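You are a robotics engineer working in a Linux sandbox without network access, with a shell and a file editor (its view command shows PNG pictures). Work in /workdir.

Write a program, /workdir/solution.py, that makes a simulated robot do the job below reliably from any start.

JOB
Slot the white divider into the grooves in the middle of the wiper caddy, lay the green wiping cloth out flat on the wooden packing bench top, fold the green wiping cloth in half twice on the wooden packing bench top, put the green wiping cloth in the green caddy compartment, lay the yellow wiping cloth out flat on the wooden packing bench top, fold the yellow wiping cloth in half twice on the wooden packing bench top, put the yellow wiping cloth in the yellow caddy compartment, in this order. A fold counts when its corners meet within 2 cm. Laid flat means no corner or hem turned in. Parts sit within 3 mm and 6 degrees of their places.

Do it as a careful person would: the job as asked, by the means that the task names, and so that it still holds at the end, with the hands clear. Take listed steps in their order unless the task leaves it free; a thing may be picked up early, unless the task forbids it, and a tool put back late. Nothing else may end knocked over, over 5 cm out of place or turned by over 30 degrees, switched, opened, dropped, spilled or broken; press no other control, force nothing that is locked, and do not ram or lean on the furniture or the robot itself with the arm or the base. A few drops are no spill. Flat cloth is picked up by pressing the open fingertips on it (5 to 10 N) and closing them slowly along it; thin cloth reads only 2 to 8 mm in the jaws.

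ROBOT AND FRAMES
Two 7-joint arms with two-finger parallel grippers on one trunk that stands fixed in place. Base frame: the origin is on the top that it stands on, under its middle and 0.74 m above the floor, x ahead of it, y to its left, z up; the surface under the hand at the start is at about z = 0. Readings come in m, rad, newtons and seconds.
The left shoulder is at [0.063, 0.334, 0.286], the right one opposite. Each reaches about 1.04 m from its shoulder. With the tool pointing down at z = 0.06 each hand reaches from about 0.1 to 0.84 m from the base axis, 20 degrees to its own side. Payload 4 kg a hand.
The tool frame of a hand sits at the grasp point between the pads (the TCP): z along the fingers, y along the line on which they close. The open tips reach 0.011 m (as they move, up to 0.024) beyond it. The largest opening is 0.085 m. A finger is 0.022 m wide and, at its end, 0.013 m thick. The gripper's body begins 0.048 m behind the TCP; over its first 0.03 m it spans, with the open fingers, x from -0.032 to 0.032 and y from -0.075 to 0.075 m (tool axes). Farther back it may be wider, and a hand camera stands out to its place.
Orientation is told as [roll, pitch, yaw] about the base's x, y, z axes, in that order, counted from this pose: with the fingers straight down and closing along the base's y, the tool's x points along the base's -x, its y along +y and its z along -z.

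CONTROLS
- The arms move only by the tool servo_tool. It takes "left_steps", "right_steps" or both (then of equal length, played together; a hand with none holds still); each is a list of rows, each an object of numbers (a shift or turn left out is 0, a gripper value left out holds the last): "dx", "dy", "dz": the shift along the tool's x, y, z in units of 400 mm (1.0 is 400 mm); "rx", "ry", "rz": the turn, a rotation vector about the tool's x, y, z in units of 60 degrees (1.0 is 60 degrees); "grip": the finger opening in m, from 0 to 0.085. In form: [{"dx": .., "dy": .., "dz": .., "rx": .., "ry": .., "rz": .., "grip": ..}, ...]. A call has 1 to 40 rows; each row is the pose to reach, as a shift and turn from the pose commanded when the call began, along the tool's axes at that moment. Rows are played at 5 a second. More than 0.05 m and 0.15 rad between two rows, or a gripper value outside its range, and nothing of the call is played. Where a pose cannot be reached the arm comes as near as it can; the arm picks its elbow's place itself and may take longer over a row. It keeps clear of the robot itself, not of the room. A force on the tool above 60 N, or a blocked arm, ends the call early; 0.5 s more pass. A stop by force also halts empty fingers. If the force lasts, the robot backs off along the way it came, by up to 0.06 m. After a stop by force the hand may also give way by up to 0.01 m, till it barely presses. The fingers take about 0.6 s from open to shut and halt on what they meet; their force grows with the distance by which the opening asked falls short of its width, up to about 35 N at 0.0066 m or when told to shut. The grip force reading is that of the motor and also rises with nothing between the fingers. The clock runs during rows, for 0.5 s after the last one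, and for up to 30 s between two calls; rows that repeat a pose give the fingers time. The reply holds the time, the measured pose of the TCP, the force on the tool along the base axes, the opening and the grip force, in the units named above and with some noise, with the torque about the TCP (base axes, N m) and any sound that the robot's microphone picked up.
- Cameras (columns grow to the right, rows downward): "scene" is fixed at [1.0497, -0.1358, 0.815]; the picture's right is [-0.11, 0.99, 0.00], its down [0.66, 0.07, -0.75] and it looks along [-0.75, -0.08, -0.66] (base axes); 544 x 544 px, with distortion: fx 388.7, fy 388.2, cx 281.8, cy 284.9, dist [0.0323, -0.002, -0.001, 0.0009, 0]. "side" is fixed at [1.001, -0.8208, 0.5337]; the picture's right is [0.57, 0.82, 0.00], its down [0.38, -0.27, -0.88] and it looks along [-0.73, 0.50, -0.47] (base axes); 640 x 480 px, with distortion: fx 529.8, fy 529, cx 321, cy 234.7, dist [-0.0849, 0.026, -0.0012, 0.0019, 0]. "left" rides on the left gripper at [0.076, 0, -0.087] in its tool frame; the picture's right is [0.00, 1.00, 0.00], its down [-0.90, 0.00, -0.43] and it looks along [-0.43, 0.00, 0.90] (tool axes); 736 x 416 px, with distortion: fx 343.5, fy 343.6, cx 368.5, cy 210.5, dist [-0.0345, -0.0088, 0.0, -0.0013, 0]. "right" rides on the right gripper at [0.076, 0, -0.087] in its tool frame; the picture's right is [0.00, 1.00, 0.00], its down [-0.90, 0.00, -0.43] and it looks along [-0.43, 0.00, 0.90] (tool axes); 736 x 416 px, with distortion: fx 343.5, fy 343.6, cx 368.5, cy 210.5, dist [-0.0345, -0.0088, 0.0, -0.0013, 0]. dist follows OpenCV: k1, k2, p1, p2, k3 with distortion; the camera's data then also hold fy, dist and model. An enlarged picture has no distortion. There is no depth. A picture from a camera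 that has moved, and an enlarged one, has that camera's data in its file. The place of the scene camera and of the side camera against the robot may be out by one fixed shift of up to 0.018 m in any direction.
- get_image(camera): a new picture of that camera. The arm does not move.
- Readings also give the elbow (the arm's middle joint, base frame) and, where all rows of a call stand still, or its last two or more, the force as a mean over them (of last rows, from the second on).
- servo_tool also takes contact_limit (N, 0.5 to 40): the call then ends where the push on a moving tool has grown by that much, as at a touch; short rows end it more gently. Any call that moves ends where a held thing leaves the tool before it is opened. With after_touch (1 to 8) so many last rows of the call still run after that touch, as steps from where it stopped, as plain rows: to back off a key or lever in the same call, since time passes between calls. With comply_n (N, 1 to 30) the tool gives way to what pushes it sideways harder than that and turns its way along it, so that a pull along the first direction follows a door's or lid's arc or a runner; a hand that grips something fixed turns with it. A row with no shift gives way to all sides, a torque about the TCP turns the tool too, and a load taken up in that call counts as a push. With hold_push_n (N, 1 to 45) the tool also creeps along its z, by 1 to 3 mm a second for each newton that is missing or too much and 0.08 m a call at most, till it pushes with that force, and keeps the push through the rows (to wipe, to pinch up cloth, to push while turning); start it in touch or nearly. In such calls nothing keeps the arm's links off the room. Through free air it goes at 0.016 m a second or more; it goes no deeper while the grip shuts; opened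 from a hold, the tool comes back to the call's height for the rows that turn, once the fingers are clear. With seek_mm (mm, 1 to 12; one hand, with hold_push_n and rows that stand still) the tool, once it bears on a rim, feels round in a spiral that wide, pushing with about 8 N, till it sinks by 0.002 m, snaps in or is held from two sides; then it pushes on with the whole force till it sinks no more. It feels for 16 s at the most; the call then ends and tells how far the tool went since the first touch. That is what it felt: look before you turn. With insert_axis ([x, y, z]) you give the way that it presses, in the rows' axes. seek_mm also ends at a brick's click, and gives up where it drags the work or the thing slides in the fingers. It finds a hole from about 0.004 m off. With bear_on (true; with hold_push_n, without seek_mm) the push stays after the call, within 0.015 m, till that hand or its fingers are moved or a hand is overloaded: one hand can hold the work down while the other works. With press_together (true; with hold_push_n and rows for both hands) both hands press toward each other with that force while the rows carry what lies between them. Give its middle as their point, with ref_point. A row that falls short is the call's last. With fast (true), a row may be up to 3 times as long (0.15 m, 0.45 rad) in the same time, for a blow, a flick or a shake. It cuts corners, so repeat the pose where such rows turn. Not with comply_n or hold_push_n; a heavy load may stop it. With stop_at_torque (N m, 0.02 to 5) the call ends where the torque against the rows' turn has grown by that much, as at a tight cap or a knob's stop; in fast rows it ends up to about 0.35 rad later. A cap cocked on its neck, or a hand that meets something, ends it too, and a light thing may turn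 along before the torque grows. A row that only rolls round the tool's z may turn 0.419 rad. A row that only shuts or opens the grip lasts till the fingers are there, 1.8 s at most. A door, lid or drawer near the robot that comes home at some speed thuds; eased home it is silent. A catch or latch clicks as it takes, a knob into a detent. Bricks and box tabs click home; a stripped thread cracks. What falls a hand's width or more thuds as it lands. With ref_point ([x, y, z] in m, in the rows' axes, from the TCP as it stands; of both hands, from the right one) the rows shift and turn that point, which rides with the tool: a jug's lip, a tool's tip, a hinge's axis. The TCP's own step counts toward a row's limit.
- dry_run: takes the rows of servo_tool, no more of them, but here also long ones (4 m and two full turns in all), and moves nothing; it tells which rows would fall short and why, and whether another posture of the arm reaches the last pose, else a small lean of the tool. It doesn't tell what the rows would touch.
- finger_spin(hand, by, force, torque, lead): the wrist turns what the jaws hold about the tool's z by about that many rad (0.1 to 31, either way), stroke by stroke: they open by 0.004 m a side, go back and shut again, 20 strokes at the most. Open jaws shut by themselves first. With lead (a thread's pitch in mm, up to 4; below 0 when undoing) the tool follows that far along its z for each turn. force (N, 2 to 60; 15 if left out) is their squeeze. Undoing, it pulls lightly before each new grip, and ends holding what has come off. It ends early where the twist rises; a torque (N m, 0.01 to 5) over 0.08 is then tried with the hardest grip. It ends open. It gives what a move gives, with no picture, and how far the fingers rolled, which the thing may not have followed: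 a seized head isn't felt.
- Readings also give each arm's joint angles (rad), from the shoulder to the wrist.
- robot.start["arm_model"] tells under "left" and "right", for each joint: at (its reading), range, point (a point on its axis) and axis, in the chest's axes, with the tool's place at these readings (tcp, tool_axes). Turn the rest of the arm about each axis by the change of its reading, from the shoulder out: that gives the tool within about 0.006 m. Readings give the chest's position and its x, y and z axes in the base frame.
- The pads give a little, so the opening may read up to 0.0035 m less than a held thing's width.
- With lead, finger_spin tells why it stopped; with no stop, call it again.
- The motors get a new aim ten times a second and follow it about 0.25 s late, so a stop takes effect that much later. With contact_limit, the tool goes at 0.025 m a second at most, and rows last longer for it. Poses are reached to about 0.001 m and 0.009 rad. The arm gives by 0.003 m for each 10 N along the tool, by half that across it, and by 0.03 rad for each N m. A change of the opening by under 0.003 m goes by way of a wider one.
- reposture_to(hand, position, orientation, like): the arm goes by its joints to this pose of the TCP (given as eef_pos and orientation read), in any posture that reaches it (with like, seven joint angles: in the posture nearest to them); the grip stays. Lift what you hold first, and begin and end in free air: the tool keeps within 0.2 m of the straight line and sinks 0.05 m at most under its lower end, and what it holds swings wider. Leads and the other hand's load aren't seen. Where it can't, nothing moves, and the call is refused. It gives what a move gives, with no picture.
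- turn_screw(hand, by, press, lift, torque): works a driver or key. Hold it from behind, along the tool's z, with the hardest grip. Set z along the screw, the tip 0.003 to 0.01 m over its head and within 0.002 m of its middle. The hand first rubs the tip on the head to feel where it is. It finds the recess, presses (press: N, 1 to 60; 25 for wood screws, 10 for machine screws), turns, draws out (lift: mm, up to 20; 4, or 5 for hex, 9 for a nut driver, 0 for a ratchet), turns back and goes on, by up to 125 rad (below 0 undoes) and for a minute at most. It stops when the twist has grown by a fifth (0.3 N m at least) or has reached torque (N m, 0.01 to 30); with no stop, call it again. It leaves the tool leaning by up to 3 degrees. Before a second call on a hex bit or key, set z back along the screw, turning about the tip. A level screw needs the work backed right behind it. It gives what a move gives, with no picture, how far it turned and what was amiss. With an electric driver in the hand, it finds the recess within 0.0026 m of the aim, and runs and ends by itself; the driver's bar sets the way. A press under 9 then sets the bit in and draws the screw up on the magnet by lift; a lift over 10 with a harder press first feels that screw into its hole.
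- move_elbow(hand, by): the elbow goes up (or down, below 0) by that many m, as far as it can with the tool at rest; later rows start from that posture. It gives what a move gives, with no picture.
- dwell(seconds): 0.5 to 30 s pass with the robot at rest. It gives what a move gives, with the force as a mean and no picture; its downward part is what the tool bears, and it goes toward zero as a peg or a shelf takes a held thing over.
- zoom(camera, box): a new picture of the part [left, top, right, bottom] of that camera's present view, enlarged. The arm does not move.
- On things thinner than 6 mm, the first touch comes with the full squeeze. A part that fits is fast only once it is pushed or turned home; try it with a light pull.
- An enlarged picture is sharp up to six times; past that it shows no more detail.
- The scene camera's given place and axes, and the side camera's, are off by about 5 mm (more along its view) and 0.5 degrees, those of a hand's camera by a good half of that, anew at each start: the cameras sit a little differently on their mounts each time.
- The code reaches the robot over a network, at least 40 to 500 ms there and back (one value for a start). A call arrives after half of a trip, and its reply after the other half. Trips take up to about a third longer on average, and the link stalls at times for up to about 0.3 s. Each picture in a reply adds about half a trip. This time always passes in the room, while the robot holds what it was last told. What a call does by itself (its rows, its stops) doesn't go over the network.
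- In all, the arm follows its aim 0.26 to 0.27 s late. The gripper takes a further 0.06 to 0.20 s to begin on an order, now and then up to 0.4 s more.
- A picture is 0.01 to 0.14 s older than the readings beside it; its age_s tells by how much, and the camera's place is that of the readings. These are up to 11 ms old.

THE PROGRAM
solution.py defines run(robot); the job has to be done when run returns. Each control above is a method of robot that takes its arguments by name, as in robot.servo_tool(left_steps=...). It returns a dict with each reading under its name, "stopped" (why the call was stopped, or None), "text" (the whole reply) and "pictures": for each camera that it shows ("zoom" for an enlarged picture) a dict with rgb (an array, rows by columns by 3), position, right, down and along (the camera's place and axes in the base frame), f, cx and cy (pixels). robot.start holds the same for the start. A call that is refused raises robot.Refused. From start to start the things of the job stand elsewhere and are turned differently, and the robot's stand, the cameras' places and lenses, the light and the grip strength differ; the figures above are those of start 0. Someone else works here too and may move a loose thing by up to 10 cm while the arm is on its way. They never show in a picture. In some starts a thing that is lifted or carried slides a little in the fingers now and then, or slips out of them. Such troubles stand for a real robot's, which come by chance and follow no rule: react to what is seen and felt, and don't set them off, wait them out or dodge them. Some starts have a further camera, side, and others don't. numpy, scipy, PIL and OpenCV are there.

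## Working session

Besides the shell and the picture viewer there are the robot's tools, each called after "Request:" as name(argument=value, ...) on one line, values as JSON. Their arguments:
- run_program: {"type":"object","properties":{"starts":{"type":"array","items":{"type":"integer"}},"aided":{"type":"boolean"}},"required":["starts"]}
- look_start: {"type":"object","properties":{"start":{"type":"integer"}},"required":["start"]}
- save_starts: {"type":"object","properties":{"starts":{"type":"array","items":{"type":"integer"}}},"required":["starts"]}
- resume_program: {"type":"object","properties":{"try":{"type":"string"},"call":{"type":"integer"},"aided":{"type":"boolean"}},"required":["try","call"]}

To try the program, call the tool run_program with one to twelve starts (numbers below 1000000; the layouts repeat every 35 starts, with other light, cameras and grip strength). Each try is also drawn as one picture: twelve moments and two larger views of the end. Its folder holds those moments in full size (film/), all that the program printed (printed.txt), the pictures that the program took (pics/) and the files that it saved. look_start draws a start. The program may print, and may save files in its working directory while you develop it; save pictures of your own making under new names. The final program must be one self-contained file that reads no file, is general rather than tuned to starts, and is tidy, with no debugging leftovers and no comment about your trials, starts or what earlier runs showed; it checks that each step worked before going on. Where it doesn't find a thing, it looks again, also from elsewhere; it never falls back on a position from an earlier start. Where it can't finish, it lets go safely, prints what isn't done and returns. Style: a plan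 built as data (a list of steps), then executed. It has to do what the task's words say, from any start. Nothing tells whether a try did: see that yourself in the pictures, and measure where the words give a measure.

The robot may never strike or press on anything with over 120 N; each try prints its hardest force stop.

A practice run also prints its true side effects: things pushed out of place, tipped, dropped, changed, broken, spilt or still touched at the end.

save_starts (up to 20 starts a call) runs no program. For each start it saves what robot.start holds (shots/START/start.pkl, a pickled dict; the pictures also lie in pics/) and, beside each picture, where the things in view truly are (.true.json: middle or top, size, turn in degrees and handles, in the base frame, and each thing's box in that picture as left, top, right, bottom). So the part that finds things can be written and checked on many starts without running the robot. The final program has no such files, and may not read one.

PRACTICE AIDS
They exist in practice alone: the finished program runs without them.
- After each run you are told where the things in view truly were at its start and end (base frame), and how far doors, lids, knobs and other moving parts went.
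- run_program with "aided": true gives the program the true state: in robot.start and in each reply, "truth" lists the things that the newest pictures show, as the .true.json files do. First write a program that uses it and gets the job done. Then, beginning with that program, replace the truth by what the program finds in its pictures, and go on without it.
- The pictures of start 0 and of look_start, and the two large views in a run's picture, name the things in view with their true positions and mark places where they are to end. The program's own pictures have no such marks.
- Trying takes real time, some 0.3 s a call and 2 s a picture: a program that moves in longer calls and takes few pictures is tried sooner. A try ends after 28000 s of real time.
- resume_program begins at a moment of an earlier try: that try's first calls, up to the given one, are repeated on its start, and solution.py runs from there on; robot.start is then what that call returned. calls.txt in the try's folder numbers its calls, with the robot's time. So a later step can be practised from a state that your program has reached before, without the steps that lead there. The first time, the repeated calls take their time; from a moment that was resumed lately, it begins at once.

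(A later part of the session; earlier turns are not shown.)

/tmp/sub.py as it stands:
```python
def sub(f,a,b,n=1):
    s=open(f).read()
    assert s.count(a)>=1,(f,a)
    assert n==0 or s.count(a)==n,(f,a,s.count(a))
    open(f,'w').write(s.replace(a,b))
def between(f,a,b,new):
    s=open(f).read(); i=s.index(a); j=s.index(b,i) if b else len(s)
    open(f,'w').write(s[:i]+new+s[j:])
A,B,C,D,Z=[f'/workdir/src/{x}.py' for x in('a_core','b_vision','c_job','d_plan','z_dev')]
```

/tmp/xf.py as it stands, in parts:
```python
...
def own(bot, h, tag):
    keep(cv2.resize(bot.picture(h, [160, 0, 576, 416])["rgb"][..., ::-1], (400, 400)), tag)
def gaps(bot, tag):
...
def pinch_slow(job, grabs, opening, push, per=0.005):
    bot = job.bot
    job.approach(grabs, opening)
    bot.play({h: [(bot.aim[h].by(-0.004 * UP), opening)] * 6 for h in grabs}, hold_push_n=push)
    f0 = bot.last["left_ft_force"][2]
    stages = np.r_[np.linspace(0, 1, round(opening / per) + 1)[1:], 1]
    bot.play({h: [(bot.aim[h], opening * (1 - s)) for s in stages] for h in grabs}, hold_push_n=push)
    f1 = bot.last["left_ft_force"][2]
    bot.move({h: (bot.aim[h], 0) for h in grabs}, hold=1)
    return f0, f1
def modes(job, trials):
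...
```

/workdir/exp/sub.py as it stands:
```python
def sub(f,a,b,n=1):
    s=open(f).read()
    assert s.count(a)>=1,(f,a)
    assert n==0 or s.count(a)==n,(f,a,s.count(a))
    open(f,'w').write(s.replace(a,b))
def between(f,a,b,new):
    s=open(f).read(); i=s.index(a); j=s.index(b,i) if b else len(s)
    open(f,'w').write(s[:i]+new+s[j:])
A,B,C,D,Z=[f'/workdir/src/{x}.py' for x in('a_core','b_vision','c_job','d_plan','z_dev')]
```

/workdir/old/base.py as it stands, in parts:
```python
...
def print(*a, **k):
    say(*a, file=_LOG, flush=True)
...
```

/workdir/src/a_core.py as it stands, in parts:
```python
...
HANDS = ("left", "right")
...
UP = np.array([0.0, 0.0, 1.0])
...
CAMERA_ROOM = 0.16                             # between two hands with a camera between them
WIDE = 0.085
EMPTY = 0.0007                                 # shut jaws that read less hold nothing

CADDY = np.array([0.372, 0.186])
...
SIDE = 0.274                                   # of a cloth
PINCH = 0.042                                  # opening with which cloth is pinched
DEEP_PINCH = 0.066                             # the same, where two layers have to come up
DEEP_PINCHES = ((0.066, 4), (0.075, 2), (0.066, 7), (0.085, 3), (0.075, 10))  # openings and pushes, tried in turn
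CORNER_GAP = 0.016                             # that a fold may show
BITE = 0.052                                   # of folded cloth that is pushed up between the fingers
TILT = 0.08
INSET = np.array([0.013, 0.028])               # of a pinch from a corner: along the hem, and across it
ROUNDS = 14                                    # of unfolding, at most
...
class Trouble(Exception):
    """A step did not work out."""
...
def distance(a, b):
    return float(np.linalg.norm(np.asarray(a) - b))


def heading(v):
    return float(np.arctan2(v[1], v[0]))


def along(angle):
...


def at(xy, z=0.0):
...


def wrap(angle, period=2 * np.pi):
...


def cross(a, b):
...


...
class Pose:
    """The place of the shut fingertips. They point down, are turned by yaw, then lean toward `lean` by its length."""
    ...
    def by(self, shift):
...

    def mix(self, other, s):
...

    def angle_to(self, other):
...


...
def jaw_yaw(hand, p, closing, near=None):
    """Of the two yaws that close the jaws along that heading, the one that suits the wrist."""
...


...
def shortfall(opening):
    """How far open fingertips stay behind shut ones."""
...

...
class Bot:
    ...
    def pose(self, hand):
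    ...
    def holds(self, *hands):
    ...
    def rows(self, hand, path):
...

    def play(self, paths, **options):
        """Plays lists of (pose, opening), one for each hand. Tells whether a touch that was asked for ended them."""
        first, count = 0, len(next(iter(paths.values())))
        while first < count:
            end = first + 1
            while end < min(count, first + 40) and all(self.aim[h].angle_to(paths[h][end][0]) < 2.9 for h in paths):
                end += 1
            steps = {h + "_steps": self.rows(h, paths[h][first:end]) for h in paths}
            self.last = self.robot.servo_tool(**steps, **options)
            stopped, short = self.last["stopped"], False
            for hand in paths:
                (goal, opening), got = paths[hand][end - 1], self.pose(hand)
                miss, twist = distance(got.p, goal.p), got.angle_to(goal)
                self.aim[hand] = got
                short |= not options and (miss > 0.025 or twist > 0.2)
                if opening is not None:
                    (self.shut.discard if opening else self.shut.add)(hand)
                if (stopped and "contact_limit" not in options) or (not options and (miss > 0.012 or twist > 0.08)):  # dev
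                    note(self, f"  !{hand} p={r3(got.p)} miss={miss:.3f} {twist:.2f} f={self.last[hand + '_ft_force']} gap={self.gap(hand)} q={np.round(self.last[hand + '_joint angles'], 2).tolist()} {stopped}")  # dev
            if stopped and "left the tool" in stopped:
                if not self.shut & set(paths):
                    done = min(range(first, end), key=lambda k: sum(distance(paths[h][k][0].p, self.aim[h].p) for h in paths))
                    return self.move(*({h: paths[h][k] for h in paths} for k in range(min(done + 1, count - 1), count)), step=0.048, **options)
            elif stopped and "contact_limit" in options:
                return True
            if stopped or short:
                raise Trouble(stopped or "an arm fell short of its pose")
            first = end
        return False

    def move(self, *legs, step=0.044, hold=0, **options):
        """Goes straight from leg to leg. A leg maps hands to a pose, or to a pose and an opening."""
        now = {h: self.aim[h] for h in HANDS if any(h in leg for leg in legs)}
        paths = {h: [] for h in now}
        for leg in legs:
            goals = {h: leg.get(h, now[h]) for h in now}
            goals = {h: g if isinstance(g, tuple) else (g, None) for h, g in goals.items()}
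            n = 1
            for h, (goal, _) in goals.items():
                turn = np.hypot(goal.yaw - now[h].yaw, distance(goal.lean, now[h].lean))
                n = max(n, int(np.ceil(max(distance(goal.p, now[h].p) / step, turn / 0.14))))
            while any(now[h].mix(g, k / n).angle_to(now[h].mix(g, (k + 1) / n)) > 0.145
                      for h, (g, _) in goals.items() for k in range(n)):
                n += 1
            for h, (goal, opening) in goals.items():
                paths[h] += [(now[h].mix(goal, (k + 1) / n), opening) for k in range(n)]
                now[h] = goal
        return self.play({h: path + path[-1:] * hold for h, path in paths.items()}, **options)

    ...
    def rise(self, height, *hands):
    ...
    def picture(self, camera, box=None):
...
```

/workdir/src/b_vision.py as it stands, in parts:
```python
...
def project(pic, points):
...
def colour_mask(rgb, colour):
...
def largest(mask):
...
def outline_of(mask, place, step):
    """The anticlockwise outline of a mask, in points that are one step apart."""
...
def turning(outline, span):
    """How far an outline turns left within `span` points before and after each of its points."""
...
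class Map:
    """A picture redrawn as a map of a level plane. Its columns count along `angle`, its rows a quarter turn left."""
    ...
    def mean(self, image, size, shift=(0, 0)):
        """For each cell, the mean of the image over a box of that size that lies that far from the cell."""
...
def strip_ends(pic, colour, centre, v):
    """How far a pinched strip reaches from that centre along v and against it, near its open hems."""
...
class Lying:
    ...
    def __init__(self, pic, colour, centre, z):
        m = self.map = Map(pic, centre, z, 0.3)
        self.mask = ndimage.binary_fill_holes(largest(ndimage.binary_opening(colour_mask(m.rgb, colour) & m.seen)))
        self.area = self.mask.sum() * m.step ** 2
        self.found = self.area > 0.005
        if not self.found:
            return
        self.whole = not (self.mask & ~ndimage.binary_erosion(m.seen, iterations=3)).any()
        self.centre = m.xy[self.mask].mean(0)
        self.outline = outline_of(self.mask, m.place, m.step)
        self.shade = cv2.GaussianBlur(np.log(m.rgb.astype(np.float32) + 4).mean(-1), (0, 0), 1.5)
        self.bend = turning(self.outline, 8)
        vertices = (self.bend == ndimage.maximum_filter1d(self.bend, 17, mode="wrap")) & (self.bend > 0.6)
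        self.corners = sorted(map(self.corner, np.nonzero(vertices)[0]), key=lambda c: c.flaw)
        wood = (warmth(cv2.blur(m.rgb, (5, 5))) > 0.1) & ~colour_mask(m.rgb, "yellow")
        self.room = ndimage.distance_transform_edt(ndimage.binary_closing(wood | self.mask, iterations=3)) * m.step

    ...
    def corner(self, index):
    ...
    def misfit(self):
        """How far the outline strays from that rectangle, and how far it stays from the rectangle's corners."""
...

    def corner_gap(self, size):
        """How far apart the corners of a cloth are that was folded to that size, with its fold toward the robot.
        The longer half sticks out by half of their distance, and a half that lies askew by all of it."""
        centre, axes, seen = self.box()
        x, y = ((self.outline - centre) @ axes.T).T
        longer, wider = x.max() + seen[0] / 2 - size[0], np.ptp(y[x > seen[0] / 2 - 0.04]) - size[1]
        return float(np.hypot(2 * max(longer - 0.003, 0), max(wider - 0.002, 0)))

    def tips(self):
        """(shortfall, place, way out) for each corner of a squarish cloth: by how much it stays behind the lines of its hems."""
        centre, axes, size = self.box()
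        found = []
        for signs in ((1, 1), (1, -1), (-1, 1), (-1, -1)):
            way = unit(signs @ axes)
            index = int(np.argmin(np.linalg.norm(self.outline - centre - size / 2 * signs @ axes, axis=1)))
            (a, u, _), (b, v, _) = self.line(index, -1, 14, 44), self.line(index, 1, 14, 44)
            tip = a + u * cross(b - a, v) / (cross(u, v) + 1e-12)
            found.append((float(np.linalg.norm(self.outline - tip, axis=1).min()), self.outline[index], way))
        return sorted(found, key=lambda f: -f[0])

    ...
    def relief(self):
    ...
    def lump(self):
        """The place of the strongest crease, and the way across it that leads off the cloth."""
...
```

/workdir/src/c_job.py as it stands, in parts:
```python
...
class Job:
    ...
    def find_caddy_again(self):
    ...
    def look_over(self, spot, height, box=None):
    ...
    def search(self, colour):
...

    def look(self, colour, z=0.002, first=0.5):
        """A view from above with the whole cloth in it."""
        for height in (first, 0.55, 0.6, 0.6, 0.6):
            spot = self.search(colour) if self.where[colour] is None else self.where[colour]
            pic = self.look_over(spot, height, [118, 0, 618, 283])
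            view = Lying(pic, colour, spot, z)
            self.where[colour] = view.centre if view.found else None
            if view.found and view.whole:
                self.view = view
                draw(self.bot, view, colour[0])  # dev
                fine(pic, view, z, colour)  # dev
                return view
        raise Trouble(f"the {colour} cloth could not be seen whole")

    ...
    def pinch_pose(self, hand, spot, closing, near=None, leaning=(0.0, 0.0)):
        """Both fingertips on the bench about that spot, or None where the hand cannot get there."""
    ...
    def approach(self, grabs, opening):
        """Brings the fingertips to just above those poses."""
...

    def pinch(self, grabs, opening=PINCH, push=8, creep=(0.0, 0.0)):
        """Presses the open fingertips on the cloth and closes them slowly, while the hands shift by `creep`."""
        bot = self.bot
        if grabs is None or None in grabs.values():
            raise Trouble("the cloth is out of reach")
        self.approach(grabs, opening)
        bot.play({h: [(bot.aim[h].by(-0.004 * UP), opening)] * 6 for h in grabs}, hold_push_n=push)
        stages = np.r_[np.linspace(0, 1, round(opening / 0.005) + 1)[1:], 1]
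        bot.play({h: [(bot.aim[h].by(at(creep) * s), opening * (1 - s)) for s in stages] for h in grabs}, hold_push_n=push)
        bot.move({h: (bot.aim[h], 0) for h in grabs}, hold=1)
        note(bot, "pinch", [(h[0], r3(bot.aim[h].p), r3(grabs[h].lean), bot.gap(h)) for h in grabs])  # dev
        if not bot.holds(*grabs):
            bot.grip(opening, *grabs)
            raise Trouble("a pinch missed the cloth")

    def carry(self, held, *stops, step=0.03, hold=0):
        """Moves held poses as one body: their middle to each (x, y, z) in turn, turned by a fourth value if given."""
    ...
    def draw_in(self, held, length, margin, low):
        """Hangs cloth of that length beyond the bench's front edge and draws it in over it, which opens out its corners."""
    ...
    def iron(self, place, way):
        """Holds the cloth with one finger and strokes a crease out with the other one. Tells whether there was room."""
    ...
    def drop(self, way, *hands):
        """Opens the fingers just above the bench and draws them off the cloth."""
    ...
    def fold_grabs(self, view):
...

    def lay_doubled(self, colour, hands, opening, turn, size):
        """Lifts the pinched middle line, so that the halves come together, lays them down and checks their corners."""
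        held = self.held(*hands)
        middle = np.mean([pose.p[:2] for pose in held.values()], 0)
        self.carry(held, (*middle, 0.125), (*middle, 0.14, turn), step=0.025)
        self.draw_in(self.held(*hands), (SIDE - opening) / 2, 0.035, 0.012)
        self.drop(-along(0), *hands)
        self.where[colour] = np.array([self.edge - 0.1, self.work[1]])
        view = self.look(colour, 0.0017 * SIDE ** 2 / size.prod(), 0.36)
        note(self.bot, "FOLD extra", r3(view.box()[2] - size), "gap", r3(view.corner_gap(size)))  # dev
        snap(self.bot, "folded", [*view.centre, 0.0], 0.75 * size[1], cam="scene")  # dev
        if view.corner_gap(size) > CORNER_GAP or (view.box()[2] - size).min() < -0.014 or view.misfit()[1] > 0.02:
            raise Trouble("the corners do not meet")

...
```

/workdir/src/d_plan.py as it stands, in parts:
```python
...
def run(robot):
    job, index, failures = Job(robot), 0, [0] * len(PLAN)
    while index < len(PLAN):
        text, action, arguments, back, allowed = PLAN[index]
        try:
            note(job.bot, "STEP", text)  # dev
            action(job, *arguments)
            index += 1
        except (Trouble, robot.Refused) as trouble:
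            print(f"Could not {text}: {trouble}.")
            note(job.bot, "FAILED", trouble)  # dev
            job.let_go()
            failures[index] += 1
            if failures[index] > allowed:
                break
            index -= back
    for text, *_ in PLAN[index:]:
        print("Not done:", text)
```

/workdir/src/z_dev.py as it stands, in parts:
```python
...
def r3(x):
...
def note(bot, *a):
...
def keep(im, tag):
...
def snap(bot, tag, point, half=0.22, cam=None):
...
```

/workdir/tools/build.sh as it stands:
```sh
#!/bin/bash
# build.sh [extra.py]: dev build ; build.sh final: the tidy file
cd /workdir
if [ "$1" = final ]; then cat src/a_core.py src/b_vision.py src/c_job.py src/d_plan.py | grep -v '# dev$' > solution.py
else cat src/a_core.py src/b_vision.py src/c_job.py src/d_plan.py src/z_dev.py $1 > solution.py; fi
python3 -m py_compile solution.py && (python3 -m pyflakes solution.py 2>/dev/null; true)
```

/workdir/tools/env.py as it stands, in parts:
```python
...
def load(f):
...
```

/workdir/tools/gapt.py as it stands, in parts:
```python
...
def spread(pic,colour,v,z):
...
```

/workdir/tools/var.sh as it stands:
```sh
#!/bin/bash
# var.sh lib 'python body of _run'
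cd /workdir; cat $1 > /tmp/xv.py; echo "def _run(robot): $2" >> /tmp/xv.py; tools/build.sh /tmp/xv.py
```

```bash
cd /workdir; cp -r src old/src_2215
python3 - <<'EOF'
exec(open('/tmp/sub.py').read())
between(A,'    def play(self','    def move(self','''    def lead_in(self, paths, longest):
        """The paths, with steps of no more than that many rows' length put before them from where the hands are."""
        n = int(max(max(distance(self.aim[h].tcp, paths[h][0][0].tcp) / 0.0495, self.aim[h].angle_to(paths[h][0][0]) / 0.148) for h in paths) / longest)
        return {h: [(self.aim[h].mix(path[0][0], k / (2 * n + 1)), path[0][1]) for k in range(1, 2 * n + 1)] + path for h, path in paths.items()}

    def play(self, paths, **options):
        """Plays lists of (pose, opening), one for each hand. Tells whether a touch that was asked for ended them."""
        while any(paths.values()):
            paths, end = self.lead_in(paths, 3 if "fast" in options else 1), 1
            while all(end < min(len(path), 40) and self.aim[h].angle_to(path[end][0]) < 2.9 for h, path in paths.items()):
                end += 1
            try:
                self.last = self.robot.servo_tool(**{h + "_steps": self.rows(h, paths[h][:end]) for h in paths}, **options)
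            except self.robot.Refused as refusal:
                raise Trouble(refusal) from refusal
            stopped, short = self.last["stopped"], False
            for hand in paths:
                (goal, opening), got = paths[hand][end - 1], self.pose(hand)
                miss, twist = distance(got.p, goal.p), got.angle_to(goal)
                self.aim[hand] = got
                short |= not options and (miss > 0.025 or twist > 0.2)
                if opening is not None:
                    (self.shut.discard if opening else self.shut.add)(hand)
                if (stopped and "contact_limit" not in options) or (not options and (miss > 0.012 or twist > 0.08)):  # dev
                    note(self, f"  !{hand} p={r3(got.p)} miss={miss:.3f} {twist:.2f} f={self.last[hand + '_ft_force']} gap={self.gap(hand)} q={np.round(self.last[hand + '_joint angles'], 2).tolist()} {stopped}")  # dev
            lost = bool(stopped) and "left the tool" in stopped
            if lost and not self.shut & set(paths):
                end = 1 + min(range(end), key=lambda k: sum(distance(paths[h][k][0].p, self.aim[h].p) for h in paths))
            elif stopped and not lost and "contact_limit" in options:
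                return True
            elif stopped or short:
                raise Trouble(stopped or "an arm fell short of its pose")
            paths = {h: path[end:] for h, path in paths.items()}
        return False

''')
sub(A,'''DEEP_PINCH = 0.066                             # the same, where two layers have to come up
DEEP_PINCHES = ((0.066, 4), (0.075, 2), (0.066, 7), (0.085, 3), (0.075, 10))  # openings and pushes, tried in turn
CORNER_GAP = 0.016                             # that a fold may show
BITE = 0.052                                   # of folded cloth that is pushed up between the fingers
TILT = 0.08
''','''DEEP_PINCHES = ((0.07, 5), (0.074, 6), (0.07, 4), (0.078, 7))  # openings and pushes for two layers, tried in turn
DEEP_GAP = 0.006                               # jaws that read less have not got both layers well
SKEW = 0.09                                    # of that pinch: the lower half turns back by as much as it is laid down
CLASP = 0.066                                  # opening with which folded cloth is taken
BITE = 0.052                                   # of that cloth, pushed up between the fingers
TILT = 0.08                                    # of the hand, so that one finger is on the cloth and one on the bench
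CORNER_GAPS = (0.012, 0.018)                   # that the first and the second fold may show
''')
between(B,'    def corner_gap(self','    def tips(self','''    def overhang(self, size):
        """How far apart the corners are by the size of a cloth that was folded to that size, its fold toward the robot.
        The longer half sticks out by half of their distance, and a half that lies askew by all of it."""
        centre, axes, seen = self.box()
        x, y = ((self.outline - centre) @ axes.T).T
        longer, wider = x.max() + seen[0] / 2 - size[0], np.ptp(y[x > seen[0] / 2 - 0.04]) - size[1]
        return float(np.hypot(2 * max(longer - 0.003, 0), max(wider - 0.002, 0)))

    def corner_gap(self, way):
        """How far apart the layers' corners show in the outline, at the two corners of a folded cloth that lie that way."""
        centre, axes, size = self.box()
        m = Map(self.pic, centre, self.z, size.max() / 2 + 0.05, 0.0004)
        outline = outline_of(largest(ndimage.binary_opening(colour_mask(m.rgb, self.colour) & m.seen)), m.place, m.step)
        bend = turning(outline, 5)
        tips = outline[(bend == ndimage.maximum_filter1d(bend, 9, mode="wrap")) & (bend > 0.55)]
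        corners = sorted((centre + size / 2 * (a, b) @ axes for a in (1, -1) for b in (1, -1)), key=lambda c: -c @ way)
        groups = [tips[np.linalg.norm(tips - corner, axis=1) < 0.045] for corner in corners[:2]]
        self.dev_tips = np.vstack(groups)  # dev
        return max(max((distance(a, b) for a in group for b in group), default=SIDE) for group in groups)

''')
sub(B,'''        m = self.map = Map(pic, centre, z, 0.3)
''','''        self.pic, self.colour, self.z = pic, colour, z
        m = self.map = Map(pic, centre, z, 0.3)
''')
between(C,'    def lay_doubled(self','','''    def look_folded(self, colour, layers, near):
        """A sharp view from above of a cloth that lies in so many layers."""
        self.where[colour] = near
        view = self.look(colour, 0.0017 * layers, 0.36)
        reach = view.box()[2].max() / 2 + 0.04
        rim = project(view.pic, [at(view.centre + reach * along(a)) for a in np.arange(4) * np.pi / 2])
        return view

    def lay_doubled(self, hands, opening, turn):
        """Lifts the pinched middle line, so that the halves come together, and lays them down."""
        held = self.held(*hands)
        middle = np.mean([pose.p[:2] for pose in held.values()], 0)
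        self.carry(held, (*middle, 0.125), (*middle, 0.14, turn), step=0.025)
        self.draw_in(self.held(*hands), (SIDE - opening) / 2, 0.035, 0.012)
        note(self.bot, "laid", [(self.bot.gap(h), self.bot.last[h + "_finger_force"]) for h in hands])  # dev
        self.drop(-along(0), *hands)

    def strip_gap(self, colour, size):
        """Looks at the cloth that has been folded once, to that size, and tells how far apart its corners are."""
        view = self.look(colour, 0.0034, 0.36)
        note(self.bot, "STRIP extra", r3(view.box()[2] - size), "overhang", r3(view.overhang(size)), "gap", r3(view.corner_gap(along(0))))  # dev
        if (view.box()[2] - size).min() < -0.014 or view.misfit()[1] > 0.02:
            return SIDE
        return max(view.overhang(size), view.corner_gap(along(0)))

    def stack_gap(self, colour, way, z=0.007):
        """The same for the cloth that has been folded twice and has its corners that way."""
        view = self.look(colour, z, 0.36, close=True)
        size, gap = view.box()[2], view.corner_gap(way)
        note(self.bot, "STACK size", r3(size), "gap", r3(gap), "misfit", r3(view.misfit()), "relief", r3(view.relief()))  # dev
        snap(self.bot, "folded", [*view.centre, z], 0.095, cam="scene")  # dev
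        return gap if 0.114 < size.min() and size.max() < 0.153 and view.misfit()[0] < 0.025 else SIDE

    def fold_once(self, colour):
        _, (u, _), size = self.view.box()
        self.pinch(self.fold_grabs(self.view))
        self.lay_doubled(HANDS, PINCH, -heading(u))
        self.where[colour] = np.array([self.edge - 0.1, self.work[1]])
        if self.strip_gap(colour, size * (0.5, 1)) > CORNER_GAPS[0]:
            raise Trouble("the corners do not meet")

    def pinch_strip(self, colour):
        """Pinches the strip's middle till both layers have come along, which shows in the jaws and in the strip's ends.
        Gives the opening that did it and the way across the strip along the pinched crest."""
        bot, size = self.bot, self.view.box()[2]
        for opening, push in DEEP_PINCHES:
            centre, (u, v), _ = self.view.box()
            closing = along(heading(v) - SKEW)
            with suppress(Trouble):
                self.pinch({"left": self.pinch_pose("left", centre - 0.01 * u + 0.0035 * v, closing, np.pi)}, opening, push)
            if bot.holds("left"):
                ends = strip_ends(bot.picture("left"), colour, bot.aim["left"].p[:2], v)
                note(bot, "ENDS", opening, push, r3(ends), "shrink", r3(size[1] - sum(ends)), "gap", bot.gap("left"), bot.last["left_finger_force"])  # dev
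                keep(cv2.resize(bot.picture("left", [160, 0, 576, 416])["rgb"][..., ::-1], (400, 400)), "ends")  # dev
                if bot.gap("left") > DEEP_GAP and size[1] - sum(ends) > 0.4 * opening and abs(ends[1] - ends[0] - 0.007) < 0.011:
                    return opening, heading(u) - SKEW
                self.spread(self.held("left"), closing, [(gap, 0) for gap in np.linspace(0, min(opening + 0.006, WIDE), 11)])
            bot.rise(0.12, "left")
            gap = self.strip_gap(colour, size)
            if self.view.relief() > 0.25 and self.iron(*self.view.lump()):
                gap = self.strip_gap(colour, size)
            if gap > CORNER_GAPS[0]:
                break
        raise Trouble("the two layers did not come up together")

    def fold_again(self, colour):
        """Doubles the strip. Where the halves land a little askew, the stack is taken up and laid down once more."""
        opening, crest = self.pinch_strip(colour)
        self.lay_doubled(["left"], opening, -np.pi / 2 - crest)
        gap = self.stack_gap(colour, along(0))
        if CORNER_GAPS[1] - 0.002 < gap < 0.028:
            self.clasp(-along(0))
            self.draw_in(self.held("left"), SIDE / 2 - BITE + 0.01, 0.03, 0.014)
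            self.unclasp(-along(0))
            gap = self.stack_gap(colour, along(0))
        if gap > CORNER_GAPS[1]:
            raise Trouble("the corners do not meet")

    def clasp(self, way):
        """Pins the folded cloth with one finger, pushes its last fold up against it with the other one,
        and lifts it, turned so that this fold would lead that way."""
        centre, (u, _), size = self.view.box()
        spot, turn = centre - u * (size[0] / 2 - BITE + CLASP / 2), wrap(heading(way) - heading(-u))
        grab = Pose(at(spot, 0.003), jaw_yaw("left", spot, heading(u), np.pi - turn / 2), TILT * u)
        self.pinch({"left": grab}, CLASP, creep=u * (CLASP - 0.01) / 2)
        snap(self.bot, "clasp", [*spot + 0.03 * u, 0.01], 0.09, cam="scene")  # dev
        start = self.bot.aim["left"].p[:2]
        self.carry(self.held("left"), (*start, 0.02), (*(start + 0.03 * u), 0.075), (*(start + 0.06 * u), 0.13), (*(start + 0.06 * u), 0.13, turn))
        note(self.bot, "clasped", self.bot.gap("left"), self.bot.last["left_finger_force"])  # dev

    def unclasp(self, way):
        """Opens the fingers while they go on that way, so that the fold falls forward, and takes them up."""
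        bot = self.bot
        bot.play({"left": [(bot.aim["left"].by(at(way * (gap - 0.012) / 3)), gap) for gap in (0.02, 0.028, 0.036, 0.044, 0.044)]})
        bot.move(*({"left": bot.aim["left"].by(at(way * s, z))} for s, z in ((0.002, 0.012), (0.015, 0.035), (0.015, 0.13))), step=0.025)

    def stow(self, colour):
        """Draws the folded cloth over the rim into its compartment."""
        self.find_caddy_again()
        self.look(colour, 0.007, 0.36)
        goal, way = self.caddy + self.half[colour] * self.axes[0] * (CADDY[0] / 4 + 0.002), -self.side * self.axes[1]
        self.clasp(way)
        held = self.held("left")
        self.carry(held, at(goal - 0.125 * way, 0.13), hold=2)
        path = ((-0.125, 0.11), (-0.07, 0.085), (-0.02, 0.05), (0.012, 0.028), (0.024, 0.014))
        self.carry(held, *(at(goal + way * s, z) for s, z in path), step=0.02, hold=1)
        self.unclasp(way)
        self.where[colour] = goal
        gap = self.stack_gap(colour, -way, 0.011)
        note(self.bot, "STOW off", r3(self.view.centre - goal), r3(np.abs((self.view.outline - goal) @ self.axes.T).max(0)))  # dev
        if np.abs((self.view.outline - goal) @ self.axes.T).max() > CADDY[1] / 2:
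            raise Trouble("the cloth is not inside its compartment")
        if gap > CORNER_GAPS[1] + 0.001:
            raise Trouble("the fold has come apart")
''')
between(C,'    def look_folded(self','    def lay_doubled(self','')
sub(C,'''    def look(self, colour, z=0.002, first=0.5):
        """A view from above with the whole cloth in it."""
        for height in (first, 0.55, 0.6, 0.6, 0.6):
            spot = self.search(colour) if self.where[colour] is None else self.where[colour]
            pic = self.look_over(spot, height, [118, 0, 618, 283])
''','''    def look(self, colour, z=0.002, first=0.5, close=False):
        """A view from above with the whole cloth in it."""
        shots = [(0.36, CLOSE_BOX)] * 2 * close + [(height, BOX) for height in (first, 0.55, 0.6, 0.6, 0.6)]
        for height, box in shots:
            spot = self.search(colour) if self.where[colour] is None else self.where[colour]
            pic = self.look_over(spot, height, box)
''')
sub(A,'''WIDE = 0.085
''','''BOX = [118, 0, 618, 283]                       # the part of a hand camera's picture that is free of the fingers
CLOSE_BOX = [258, 27, 478, 247]                # the part that a folded cloth fills
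WIDE = 0.085
''')
sub(D,'''        except (Trouble, robot.Refused) as trouble:''','''        except (Trouble, robot.Refused) as trouble:''')
EOF
python3 - <<'EOF'
import pickle,glob,numpy as np
src=''.join(open(f'/workdir/src/{x}.py').read() for x in('a_core','b_vision'))
exec(src)
for f in ['/workdir/runs/078_start8/w04.pkl']+sorted(glob.glob('/workdir/runs/046_start10/w1[148].pkl')):
    pic,c,cen,z=pickle.load(open(f,'rb')); im=cv2.imdecode(pic['rgb'],1); print(im.shape,pic['f'],pic['cx'],pic['cy'])
    u=project(pic,at(cen,z)); k=im.shape[1]/500; print(u/k+(118,0), pic['position'])
EOF
```

```text
(416, 736, 3) 484.1 367.1 310.8
[367.3257813  143.37583263] [0.4521 0.0399 0.3568]
(416, 736, 3) 484.1 367.1 310.8
[367.12334733 143.41209721] [0.45527529 0.19110597 0.36159806]
(416, 736, 3) 484.1 367.1 310.8
[366.53709577 143.20697721] [0.46058308 0.1687091  0.35970091]
(416, 736, 3) 484.1 367.1 310.8
[362.61216086 144.81151417] [ 0.44428277 -0.08582894  0.36001073]
```

```bash
cd /workdir; sed -i 's/CLOSE_BOX = \[258, 27, 478, 247\]/CLOSE_BOX = [258, 33, 478, 253]/' src/a_core.py; tools/var.sh /tmp/xf.py 'job = start(robot); job.fold_again("green"); job.stow("green")'
```

```text
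(no output)
```

Request:
resume_program(try="048_start8", call=56)

```text
start 8: the program ran to its end; ended at 162 s after 16 calls; force stops 0; side effects: none; picture: runs/079_start8/film.png
truly, at the start (base frame, m): white divider middle [0.415, 0.525, 0.018], turned 48.0 degrees; green wiping cloth middle [0.404, -0.317, 0.016]; wooden packing bench top top [0.17, 0.175, 0.0], turned -90.0 degrees; green caddy compartment top [0.44, 0.315, 0.004], turned 90.0 degrees; yellow wiping cloth middle [0.132, -0.185, 0.021]; yellow caddy compartment top [0.25, 0.315, 0.004], turned 90.0 degrees; wiper caddy middle [0.345, 0.315, 0.02], turned 90.0 degrees
truly, at the end (base frame, m): white divider middle [0.415, 0.525, 0.018], turned 48.0 degrees; green wiping cloth middle [0.453, 0.033, 0.002]; wooden packing bench top top [0.17, 0.175, 0.0], turned -90.0 degrees; green caddy compartment top [0.44, 0.315, 0.004], turned 90.0 degrees; yellow wiping cloth middle [0.132, -0.185, 0.021]; yellow caddy compartment top [0.25, 0.315, 0.004], turned 90.0 degrees; wiper caddy middle [0.345, 0.315, 0.02], turned 90.0 degrees
truly, parts that move: blue sample box left front ear turns from 90 (shut) to 0 (open) degrees: -0 at the start, -0 to -0 on the way, -0 at the end
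EXC Trouble('the two layers did not come up together')
```

```bash
cd /workdir; tools/multi.sh '079' 380 4 'ends|fine|folded|clasp' >/dev/null; grep -vE 'look|settle' runs/079*/log.txt | cut -c1-200; python3 -c "
import pickle,glob,cv2
for f in sorted(glob.glob('/workdir/runs/079_start8/w*.pkl')): p=pickle.load(open(f,'rb'))[0]; print(cv2.imdecode(p['rgb'],1).shape,p['f'])"
```

```text
[151] pinch [('l', [0.441, 0.045, 0.002], [-0.0, 0.0], 0.0036)]
[151] ENDS 0.07 5 [0.107, 0.128] shrink 0.039 gap 0.0036 33.0
[156] spread [(-0.008, 10.8)]
[157]   !left p=[0.441, 0.044, 0.031] miss=0.089 0.01 f=[-1.3, 0.2, 1.1] gap=0.0763 q=[0.55, 0.71, -0.14, 1.74, 0.16, 0.69, -0.7] stopped in row 3 (left hand): the held thing left the tool; the comman
[162] STRIP extra [-0.0, 0.0] overhang 0.005 gap 0.013
Traceback (most recent call last):
  File "solution.py", line 1281, in run
    _run(robot)
    ~~~~^^^^^^^
  File "solution.py", line 1595, in _run
    def _run(robot): job = start(robot); job.fold_again("green"); job.stow("green")
                                         ~~~~~~~~~~~~~~^^^^^^^^^
  File "solution.py", line 1157, in fold_again
    opening, crest = self.pinch_strip(colour)
                     ~~~~~~~~~~~~~~~~^^^^^^^^
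  File "solution.py", line 1153, in pinch_strip
    raise Trouble("the two layers did not come up together")
<run_path>.Trouble: the two layers did not come up together

(416, 736, 3) 484.1
(416, 736, 3) 484.1
```

View /workdir/view/a.png

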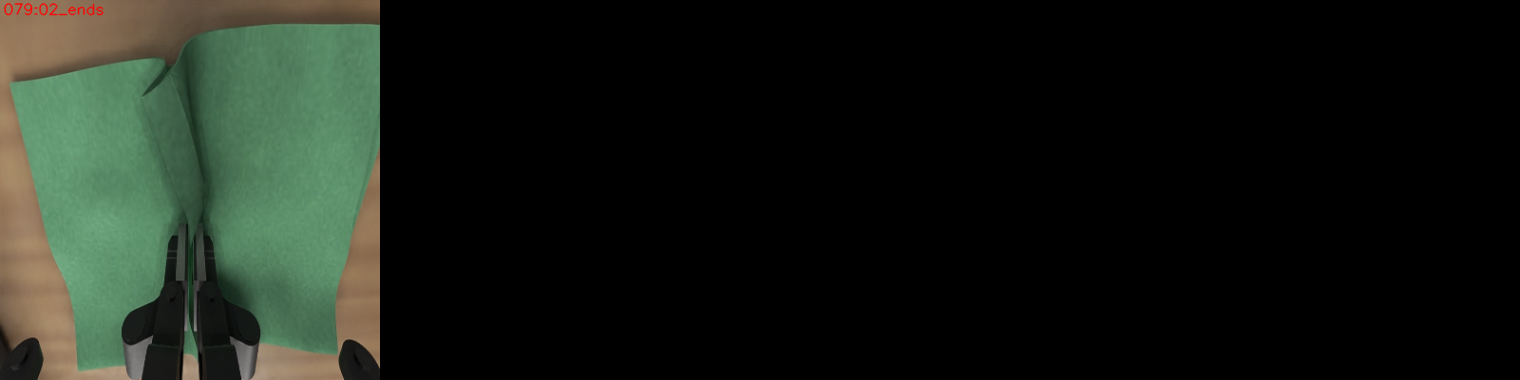

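```bash
cd /workdir; cat >> /tmp/xf.py <<'EOF'
def level_test(job):
    bot = job.bot
    centre, (u, v), size = job.view.box()
    c = along(heading(v) - 0.09)
    g = job.pinch_pose("left", centre - 0.01 * u, c, np.pi)
    def rep(tag):
        a = bot.aim["left"]; m = np.array(bot.last["left_moment"]); f = np.array(bot.last["left_ft_force"])
        note(bot, "gaps", tag, "lean", np.round([a.lean @ c, cross(c, a.lean)], 4).tolist(), "z", round(a.p[2] + shortfall(bot.gap("left")), 4), "f", r3([f[:2] @ c, f[2]]), "m", r3(cross(c, m[:2])), bot.gap("left"))
    job.approach({"left": g}, 0.07); rep("above")
    bot.move({"left": bot.aim["left"]}, hold=3); rep("above")
    bot.play({"left": [(bot.aim["left"].by(-0.004 * UP), 0.07)] * 6}, hold_push_n=5); rep("press")
    for t in (0, 0.01, 0.02, 0, -0.01, -0.02, 0):
        a = bot.aim["left"]
        bot.play({"left": [(Pose(a.p, g.yaw, c * t), 0.07)] * 5}, hold_push_n=5); rep(t)
    for gap in (0.06, 0.05, 0.04, 0.03, 0.02, 0.01, 0):
        a = bot.aim["left"]
        bot.play({"left": [(a, gap + 0.005), (a, gap), (a, gap)]}, hold_push_n=5); rep(gap)
    own(bot, "left", "pinch")
EOF
tools/var.sh /tmp/xf.py 'job = start(robot); level_test(job)'
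```

```text
(no output)
```

Request:
resume_program(try="048_start8", call=56)

```text
start 8: the program ran to its end; ended at 165 s after 22 calls; force stops 0; side effects: wc green is still touched; picture: runs/080_start8/film.png
truly, at the start (base frame, m): white divider middle [0.415, 0.525, 0.018], turned 48.0 degrees; green wiping cloth middle [0.404, -0.317, 0.016]; wooden packing bench top top [0.17, 0.175, 0.0], turned -90.0 degrees; green caddy compartment top [0.44, 0.315, 0.004], turned 90.0 degrees; yellow wiping cloth middle [0.132, -0.185, 0.021]; yellow caddy compartment top [0.25, 0.315, 0.004], turned 90.0 degrees; wiper caddy middle [0.345, 0.315, 0.02], turned 90.0 degrees
truly, at the end (base frame, m): white divider middle [0.415, 0.525, 0.018], turned 48.0 degrees; green wiping cloth middle [0.451, 0.042, 0.005]; wooden packing bench top top [0.17, 0.175, 0.0], turned -90.0 degrees; green caddy compartment top [0.44, 0.315, 0.004], turned 90.0 degrees; yellow wiping cloth middle [0.132, -0.185, 0.021]; yellow caddy compartment top [0.25, 0.315, 0.004], turned 90.0 degrees; loose chain link middle [0.403, 0.0, -0.193], turned 94.0 degrees; white crossbar middle [0.402, 0.185, -0.199], turned 93.0 degrees; wiper caddy middle [0.345, 0.315, 0.02], turned 90.0 degrees; white crossbar middle [0.402, 0.237, -0.199], turned 86.0 degrees; white crossbar middle [0.402, 0.289, -0.199], turned 90.0 degrees; white crossbar middle [0.402, 0.341, -0.199], turned 93.0 degrees; chain kit board middle [0.31, 0.315, -0.215], turned 90.0 degrees; white crossbar middle [0.402, 0.393, -0.199], turned 86.0 degrees
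```

```bash
cd /workdir; grep -vE 'look|settle' runs/080*/log.txt | cut -c1-200
```

```text
[139] gaps above lean [0.002, -0.005] z 0.0054 f [-0.246, -0.3] m -0.002 0.0704
[141] gaps above lean [0.002, -0.005] z 0.006 f [-0.498, 0.2] m -0.012 0.0704
[142] gaps press lean [0.0, -0.007] z 0.0017 f [-0.199, 4.1] m 0.001 0.0704
[144] gaps 0 lean [0.0, 0.004] z 0.0018 f [1.112, 4.6] m -0.031 0.0706
[146] gaps 0.01 lean [0.007, 0.002] z 0.0019 f [0.997, 4.4] m 0.134 0.0706
[147] gaps 0.02 lean [0.015, -0.0021] z 0.0019 f [0.399, 4.7] m 0.235 0.0706
[149] gaps 0 lean [0.007, -0.005] z 0.0017 f [0.221, 5.3] m 0.121 0.0706
[150] gaps -0.01 lean [-0.004, 0.004] z 0.0017 f [0.469, 5.7] m -0.181 0.0706
[152] gaps -0.02 lean [-0.023, -0.004] z 0.0026 f [-0.674, 4.9] m -0.181 0.0706
[154] gaps 0 lean [-0.003, 0.0] z 0.0018 f [-0.407, 4.5] m -0.06 0.0706
[155] gaps 0.06 lean [-0.001, 0.0] z 0.0023 f [0.192, 5.8] m -0.053 0.06
[156] gaps 0.05 lean [-0.001, 0.0] z 0.002 f [-0.467, 5.8] m -0.054 0.05
[158] gaps 0.04 lean [-0.003, 0.002] z 0.0022 f [0.283, 5.5] m -0.061 0.04
[160] gaps 0.03 lean [0.002, 0.0] z 0.002 f [1.151, 5.1] m -0.031 0.0298
[161] gaps 0.02 lean [-0.005, -0.0] z 0.0026 f [1.104, 5.1] m -0.081 0.0198
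[163] gaps 0.01 lean [0.0, 0.0] z 0.0027 f [-0.153, 3.7] m -0.021 0.0108
[165] gaps 0 lean [-0.003, 0.002] z 0.0027 f [0.107, 3.8] m 0.019 0.0072
```

```bash
cd /workdir; python3 - <<'EOF'
exec(open('/tmp/sub.py').read())
sub(C,'''    def pinch(self, grabs, opening=PINCH, push=8, creep=(0.0, 0.0)):''','''    def level(self, hand, opening, push):
        """Tilts the pressing hand till both fingertips bear alike."""
        bot = self.bot
        for _ in range(3):
            pose = bot.aim[hand]
            closing = pose.R[:2, 1]
            moment = cross(closing, np.array(bot.last[hand + "_moment"][:2]))
            note(bot, "level", r3(moment), bot.last[hand + "_ft_force"][2])  # dev
            if abs(moment) < 0.1 * push * opening:
                return
            bot.play({hand: [(Pose(pose.p, pose.yaw, pose.lean - closing * moment / 14), opening)] * 4}, hold_push_n=push)

    def pinch(self, grabs, opening=PINCH, push=8, creep=(0.0, 0.0)):''')
sub(C,'''        stages = np.r_[np.linspace(0, 1, round''','''        if opening > CLASP:
            self.level(*grabs, opening, push)
        stages = np.r_[np.linspace(0, 1, round''')
sub(C,'''        bot.move({h: (bot.aim[h], 0) for h in grabs}, hold=1)
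''','''        note(bot, "closed", [(r3(cross(bot.aim[h].R[:2, 1], np.array(bot.last[h + "_moment"][:2]))), bot.last[h + "_ft_force"][2]) for h in grabs]) if opening > CLASP else 0  # dev
        bot.move({h: (bot.aim[h], 0) for h in grabs}, hold=1)
''')
sub(A,'((0.07, 5), (0.074, 6), (0.07, 4), (0.078, 7))','((0.07, 8), (0.074, 6), (0.07, 9), (0.078, 7))')
EOF
cat >> /tmp/xf.py <<'EOF'
def modes2(job, trials):
    bot = job.bot; size = job.view.box()[2]
    for opening, push in trials:
        centre, (u, v), _ = job.view.box()
        closing = along(heading(v) - SKEW)
        job.pinch({"left": job.pinch_pose("left", centre - 0.01 * u + 0.0035 * v, closing, np.pi)}, opening, push)
        ends = strip_ends(bot.picture("left"), "green", bot.aim["left"].p[:2], v)
        note(bot, "ENDS", opening, push, r3(ends), "shrink", r3(size[1] - sum(ends)), "gap", bot.gap("left"), bot.last["left_finger_force"])
        if bot.last["left_finger_force"] < 20:
            bot.move({"left": (bot.aim["left"], max(bot.gap("left") - 0.002, 0.0032))}, {"left": (bot.aim["left"], 0)}, hold=1); gaps(bot, "firm")
        own(bot, "left", "pinch")
        job.spread(job.held("left"), closing, [(gap, 0) for gap in np.linspace(0, min(opening + 0.006, WIDE), 11)])
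        job.strip_gap("green", size)
EOF
tools/var.sh /tmp/xf.py 'job = start(robot); modes2(job, [(0.07, 8)] * 3)'
```

```text
(no output)
```

Request:
resume_program(try="048_start8", call=56)

```text
start 8: the program ran to its end; ended at 238 s after 46 calls; force stops 0; side effects: none; picture: runs/081_start8/film.png
truly, at the start (base frame, m): white divider middle [0.415, 0.525, 0.018], turned 48.0 degrees; green wiping cloth middle [0.404, -0.317, 0.016]; wooden packing bench top top [0.17, 0.175, 0.0], turned -90.0 degrees; green caddy compartment top [0.44, 0.315, 0.004], turned 90.0 degrees; yellow wiping cloth middle [0.132, -0.185, 0.021]; yellow caddy compartment top [0.25, 0.315, 0.004], turned 90.0 degrees; wiper caddy middle [0.345, 0.315, 0.02], turned 90.0 degrees
truly, at the end (base frame, m): white divider middle [0.415, 0.525, 0.018], turned 48.0 degrees; green wiping cloth middle [0.451, 0.022, 0.003]; wooden packing bench top top [0.17, 0.175, 0.0], turned -90.0 degrees; green caddy compartment top [0.44, 0.315, 0.004], turned 90.0 degrees; yellow wiping cloth middle [0.132, -0.185, 0.021]; yellow caddy compartment top [0.25, 0.315, 0.004], turned 90.0 degrees; wiper caddy middle [0.345, 0.315, 0.02], turned 90.0 degrees
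truly, parts that move: blue sample box left front ear turns from 90 (shut) to 0 (open) degrees: -0 at the start, -0 to -0 on the way, -0 at the end
```

```bash
cd /workdir; tools/var.sh /tmp/xf.py 'job = start(robot); modes2(job, [(0.078, 8)] * 3)'
```

```text
(no output)
```

Request:
resume_program(try="048_start8", call=56)

```text
start 8: the program ran to its end; ended at 246 s after 43 calls; force stops 0; side effects: none; picture: runs/082_start8/film.png
truly, at the start (base frame, m): white divider middle [0.415, 0.525, 0.018], turned 48.0 degrees; green wiping cloth middle [0.404, -0.317, 0.016]; wooden packing bench top top [0.17, 0.175, 0.0], turned -90.0 degrees; green caddy compartment top [0.44, 0.315, 0.004], turned 90.0 degrees; yellow wiping cloth middle [0.132, -0.185, 0.021]; yellow caddy compartment top [0.25, 0.315, 0.004], turned 90.0 degrees; wiper caddy middle [0.345, 0.315, 0.02], turned 90.0 degrees
truly, at the end (base frame, m): white divider middle [0.415, 0.525, 0.018], turned 48.0 degrees; green wiping cloth middle [0.454, 0.046, 0.002]; wooden packing bench top top [0.17, 0.175, 0.0], turned -90.0 degrees; green caddy compartment top [0.44, 0.315, 0.004], turned 90.0 degrees; yellow wiping cloth middle [0.132, -0.185, 0.021]; yellow caddy compartment top [0.25, 0.315, 0.004], turned 90.0 degrees; wiper caddy middle [0.345, 0.315, 0.02], turned 90.0 degrees
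truly, parts that move: blue sample box left front ear turns from 90 (shut) to 0 (open) degrees: -0 at the start, -0 to -0 on the way, -0 at the end
```

```bash
cd /workdir; tools/multi.sh '081 082' 215 7 'pinch|g' >/dev/null; grep -hE 'level|closed|ENDS|gaps|STRIP|Error|Trouble' runs/08[12]*/log.txt | cut -c1-100
```

```text
[141] level 0.02 7.6
[152] closed [(0.029, 8.5)]
[153] ENDS 0.07 8 [0.107, 0.126] shrink 0.041 gap 0.006 4.9
[155] gaps firm 0.0033 0.0849 32.9 0.1 [0.4, 0.0, 0.7] [1.3, 0.1, -0.3]
[165] STRIP extra [0.001, -0.003] overhang 0.003 gap 0.009
[172] level 0.129 6.2
[174] level -0.137 8.5
[175] level 0.13 8.1
[185] closed [(0.022, 8.5)]
[186] ENDS 0.07 8 [0.112, 0.127] shrink 0.035 gap 0.0051 6.3
[193] gaps firm 0.0046 0.0849 4.7 0.0 [-0.9, -0.1, 0.6] [-0.9, -0.7, -0.7]
[202] STRIP extra [0.0, -0.002] overhang 0.004 gap 0.017
[210] level 0.098 8.7
[211] level -0.063 7.7
[213] level 0.059 9.3
[223] closed [(0.068, 9.5)]
[224] ENDS 0.07 8 [0.108, 0.128] shrink 0.038 gap 0.005 3.9
[226] gaps firm 0.0038 0.0849 32.8 0.2 [-0.3, -0.1, -0.3] [0.3, 0.3, 0.4]
[238] STRIP extra [-0.001, -0.004] overhang 0.001 gap 0.019
[141] level 0.079 9.4
[142] level 0.018 7.8
[154] closed [(-0.013, 8.3)]
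[156] ENDS 0.078 8 [0.107, 0.11] shrink 0.057 gap 0.0059 8.2
[162] gaps firm 0.0059 0.0849 8.0 0.0 [-0.4, -1.6, 1.4] [-0.2, -0.1, 0.2]
[173] STRIP extra [0.002, -0.007] overhang 0.0 gap 0.006
[180] level 0.046 7.3
[189] closed [(0.012, 7.8)]
[190] ENDS 0.078 8 [0.11, 0.111] shrink 0.053 gap 0.0074 11.5
[198] gaps firm 0.0069 0.0849 12.0 0.1 [-0.9, 0.5, 2.5] [0.6, 0.7, 0.2]
[208] STRIP extra [-0.001, -0.002] overhang 0.0 gap 0.005
[216] level 0.109 6.4
[217] level -0.153 6.4
[218] level 0.034 7.7
[227] closed [(-0.043, 8.6)]
[228] ENDS 0.078 8 [0.108, 0.112] shrink 0.054 gap 0.0074 11.5
[236] gaps firm 0.0074 0.0849 10.7 0.0 [0.4, 0.7, 2.2] [0.7, -0.1, 0.1]
[245] STRIP extra [-0.001, -0.006] overhang 0.0 gap 0.005
```

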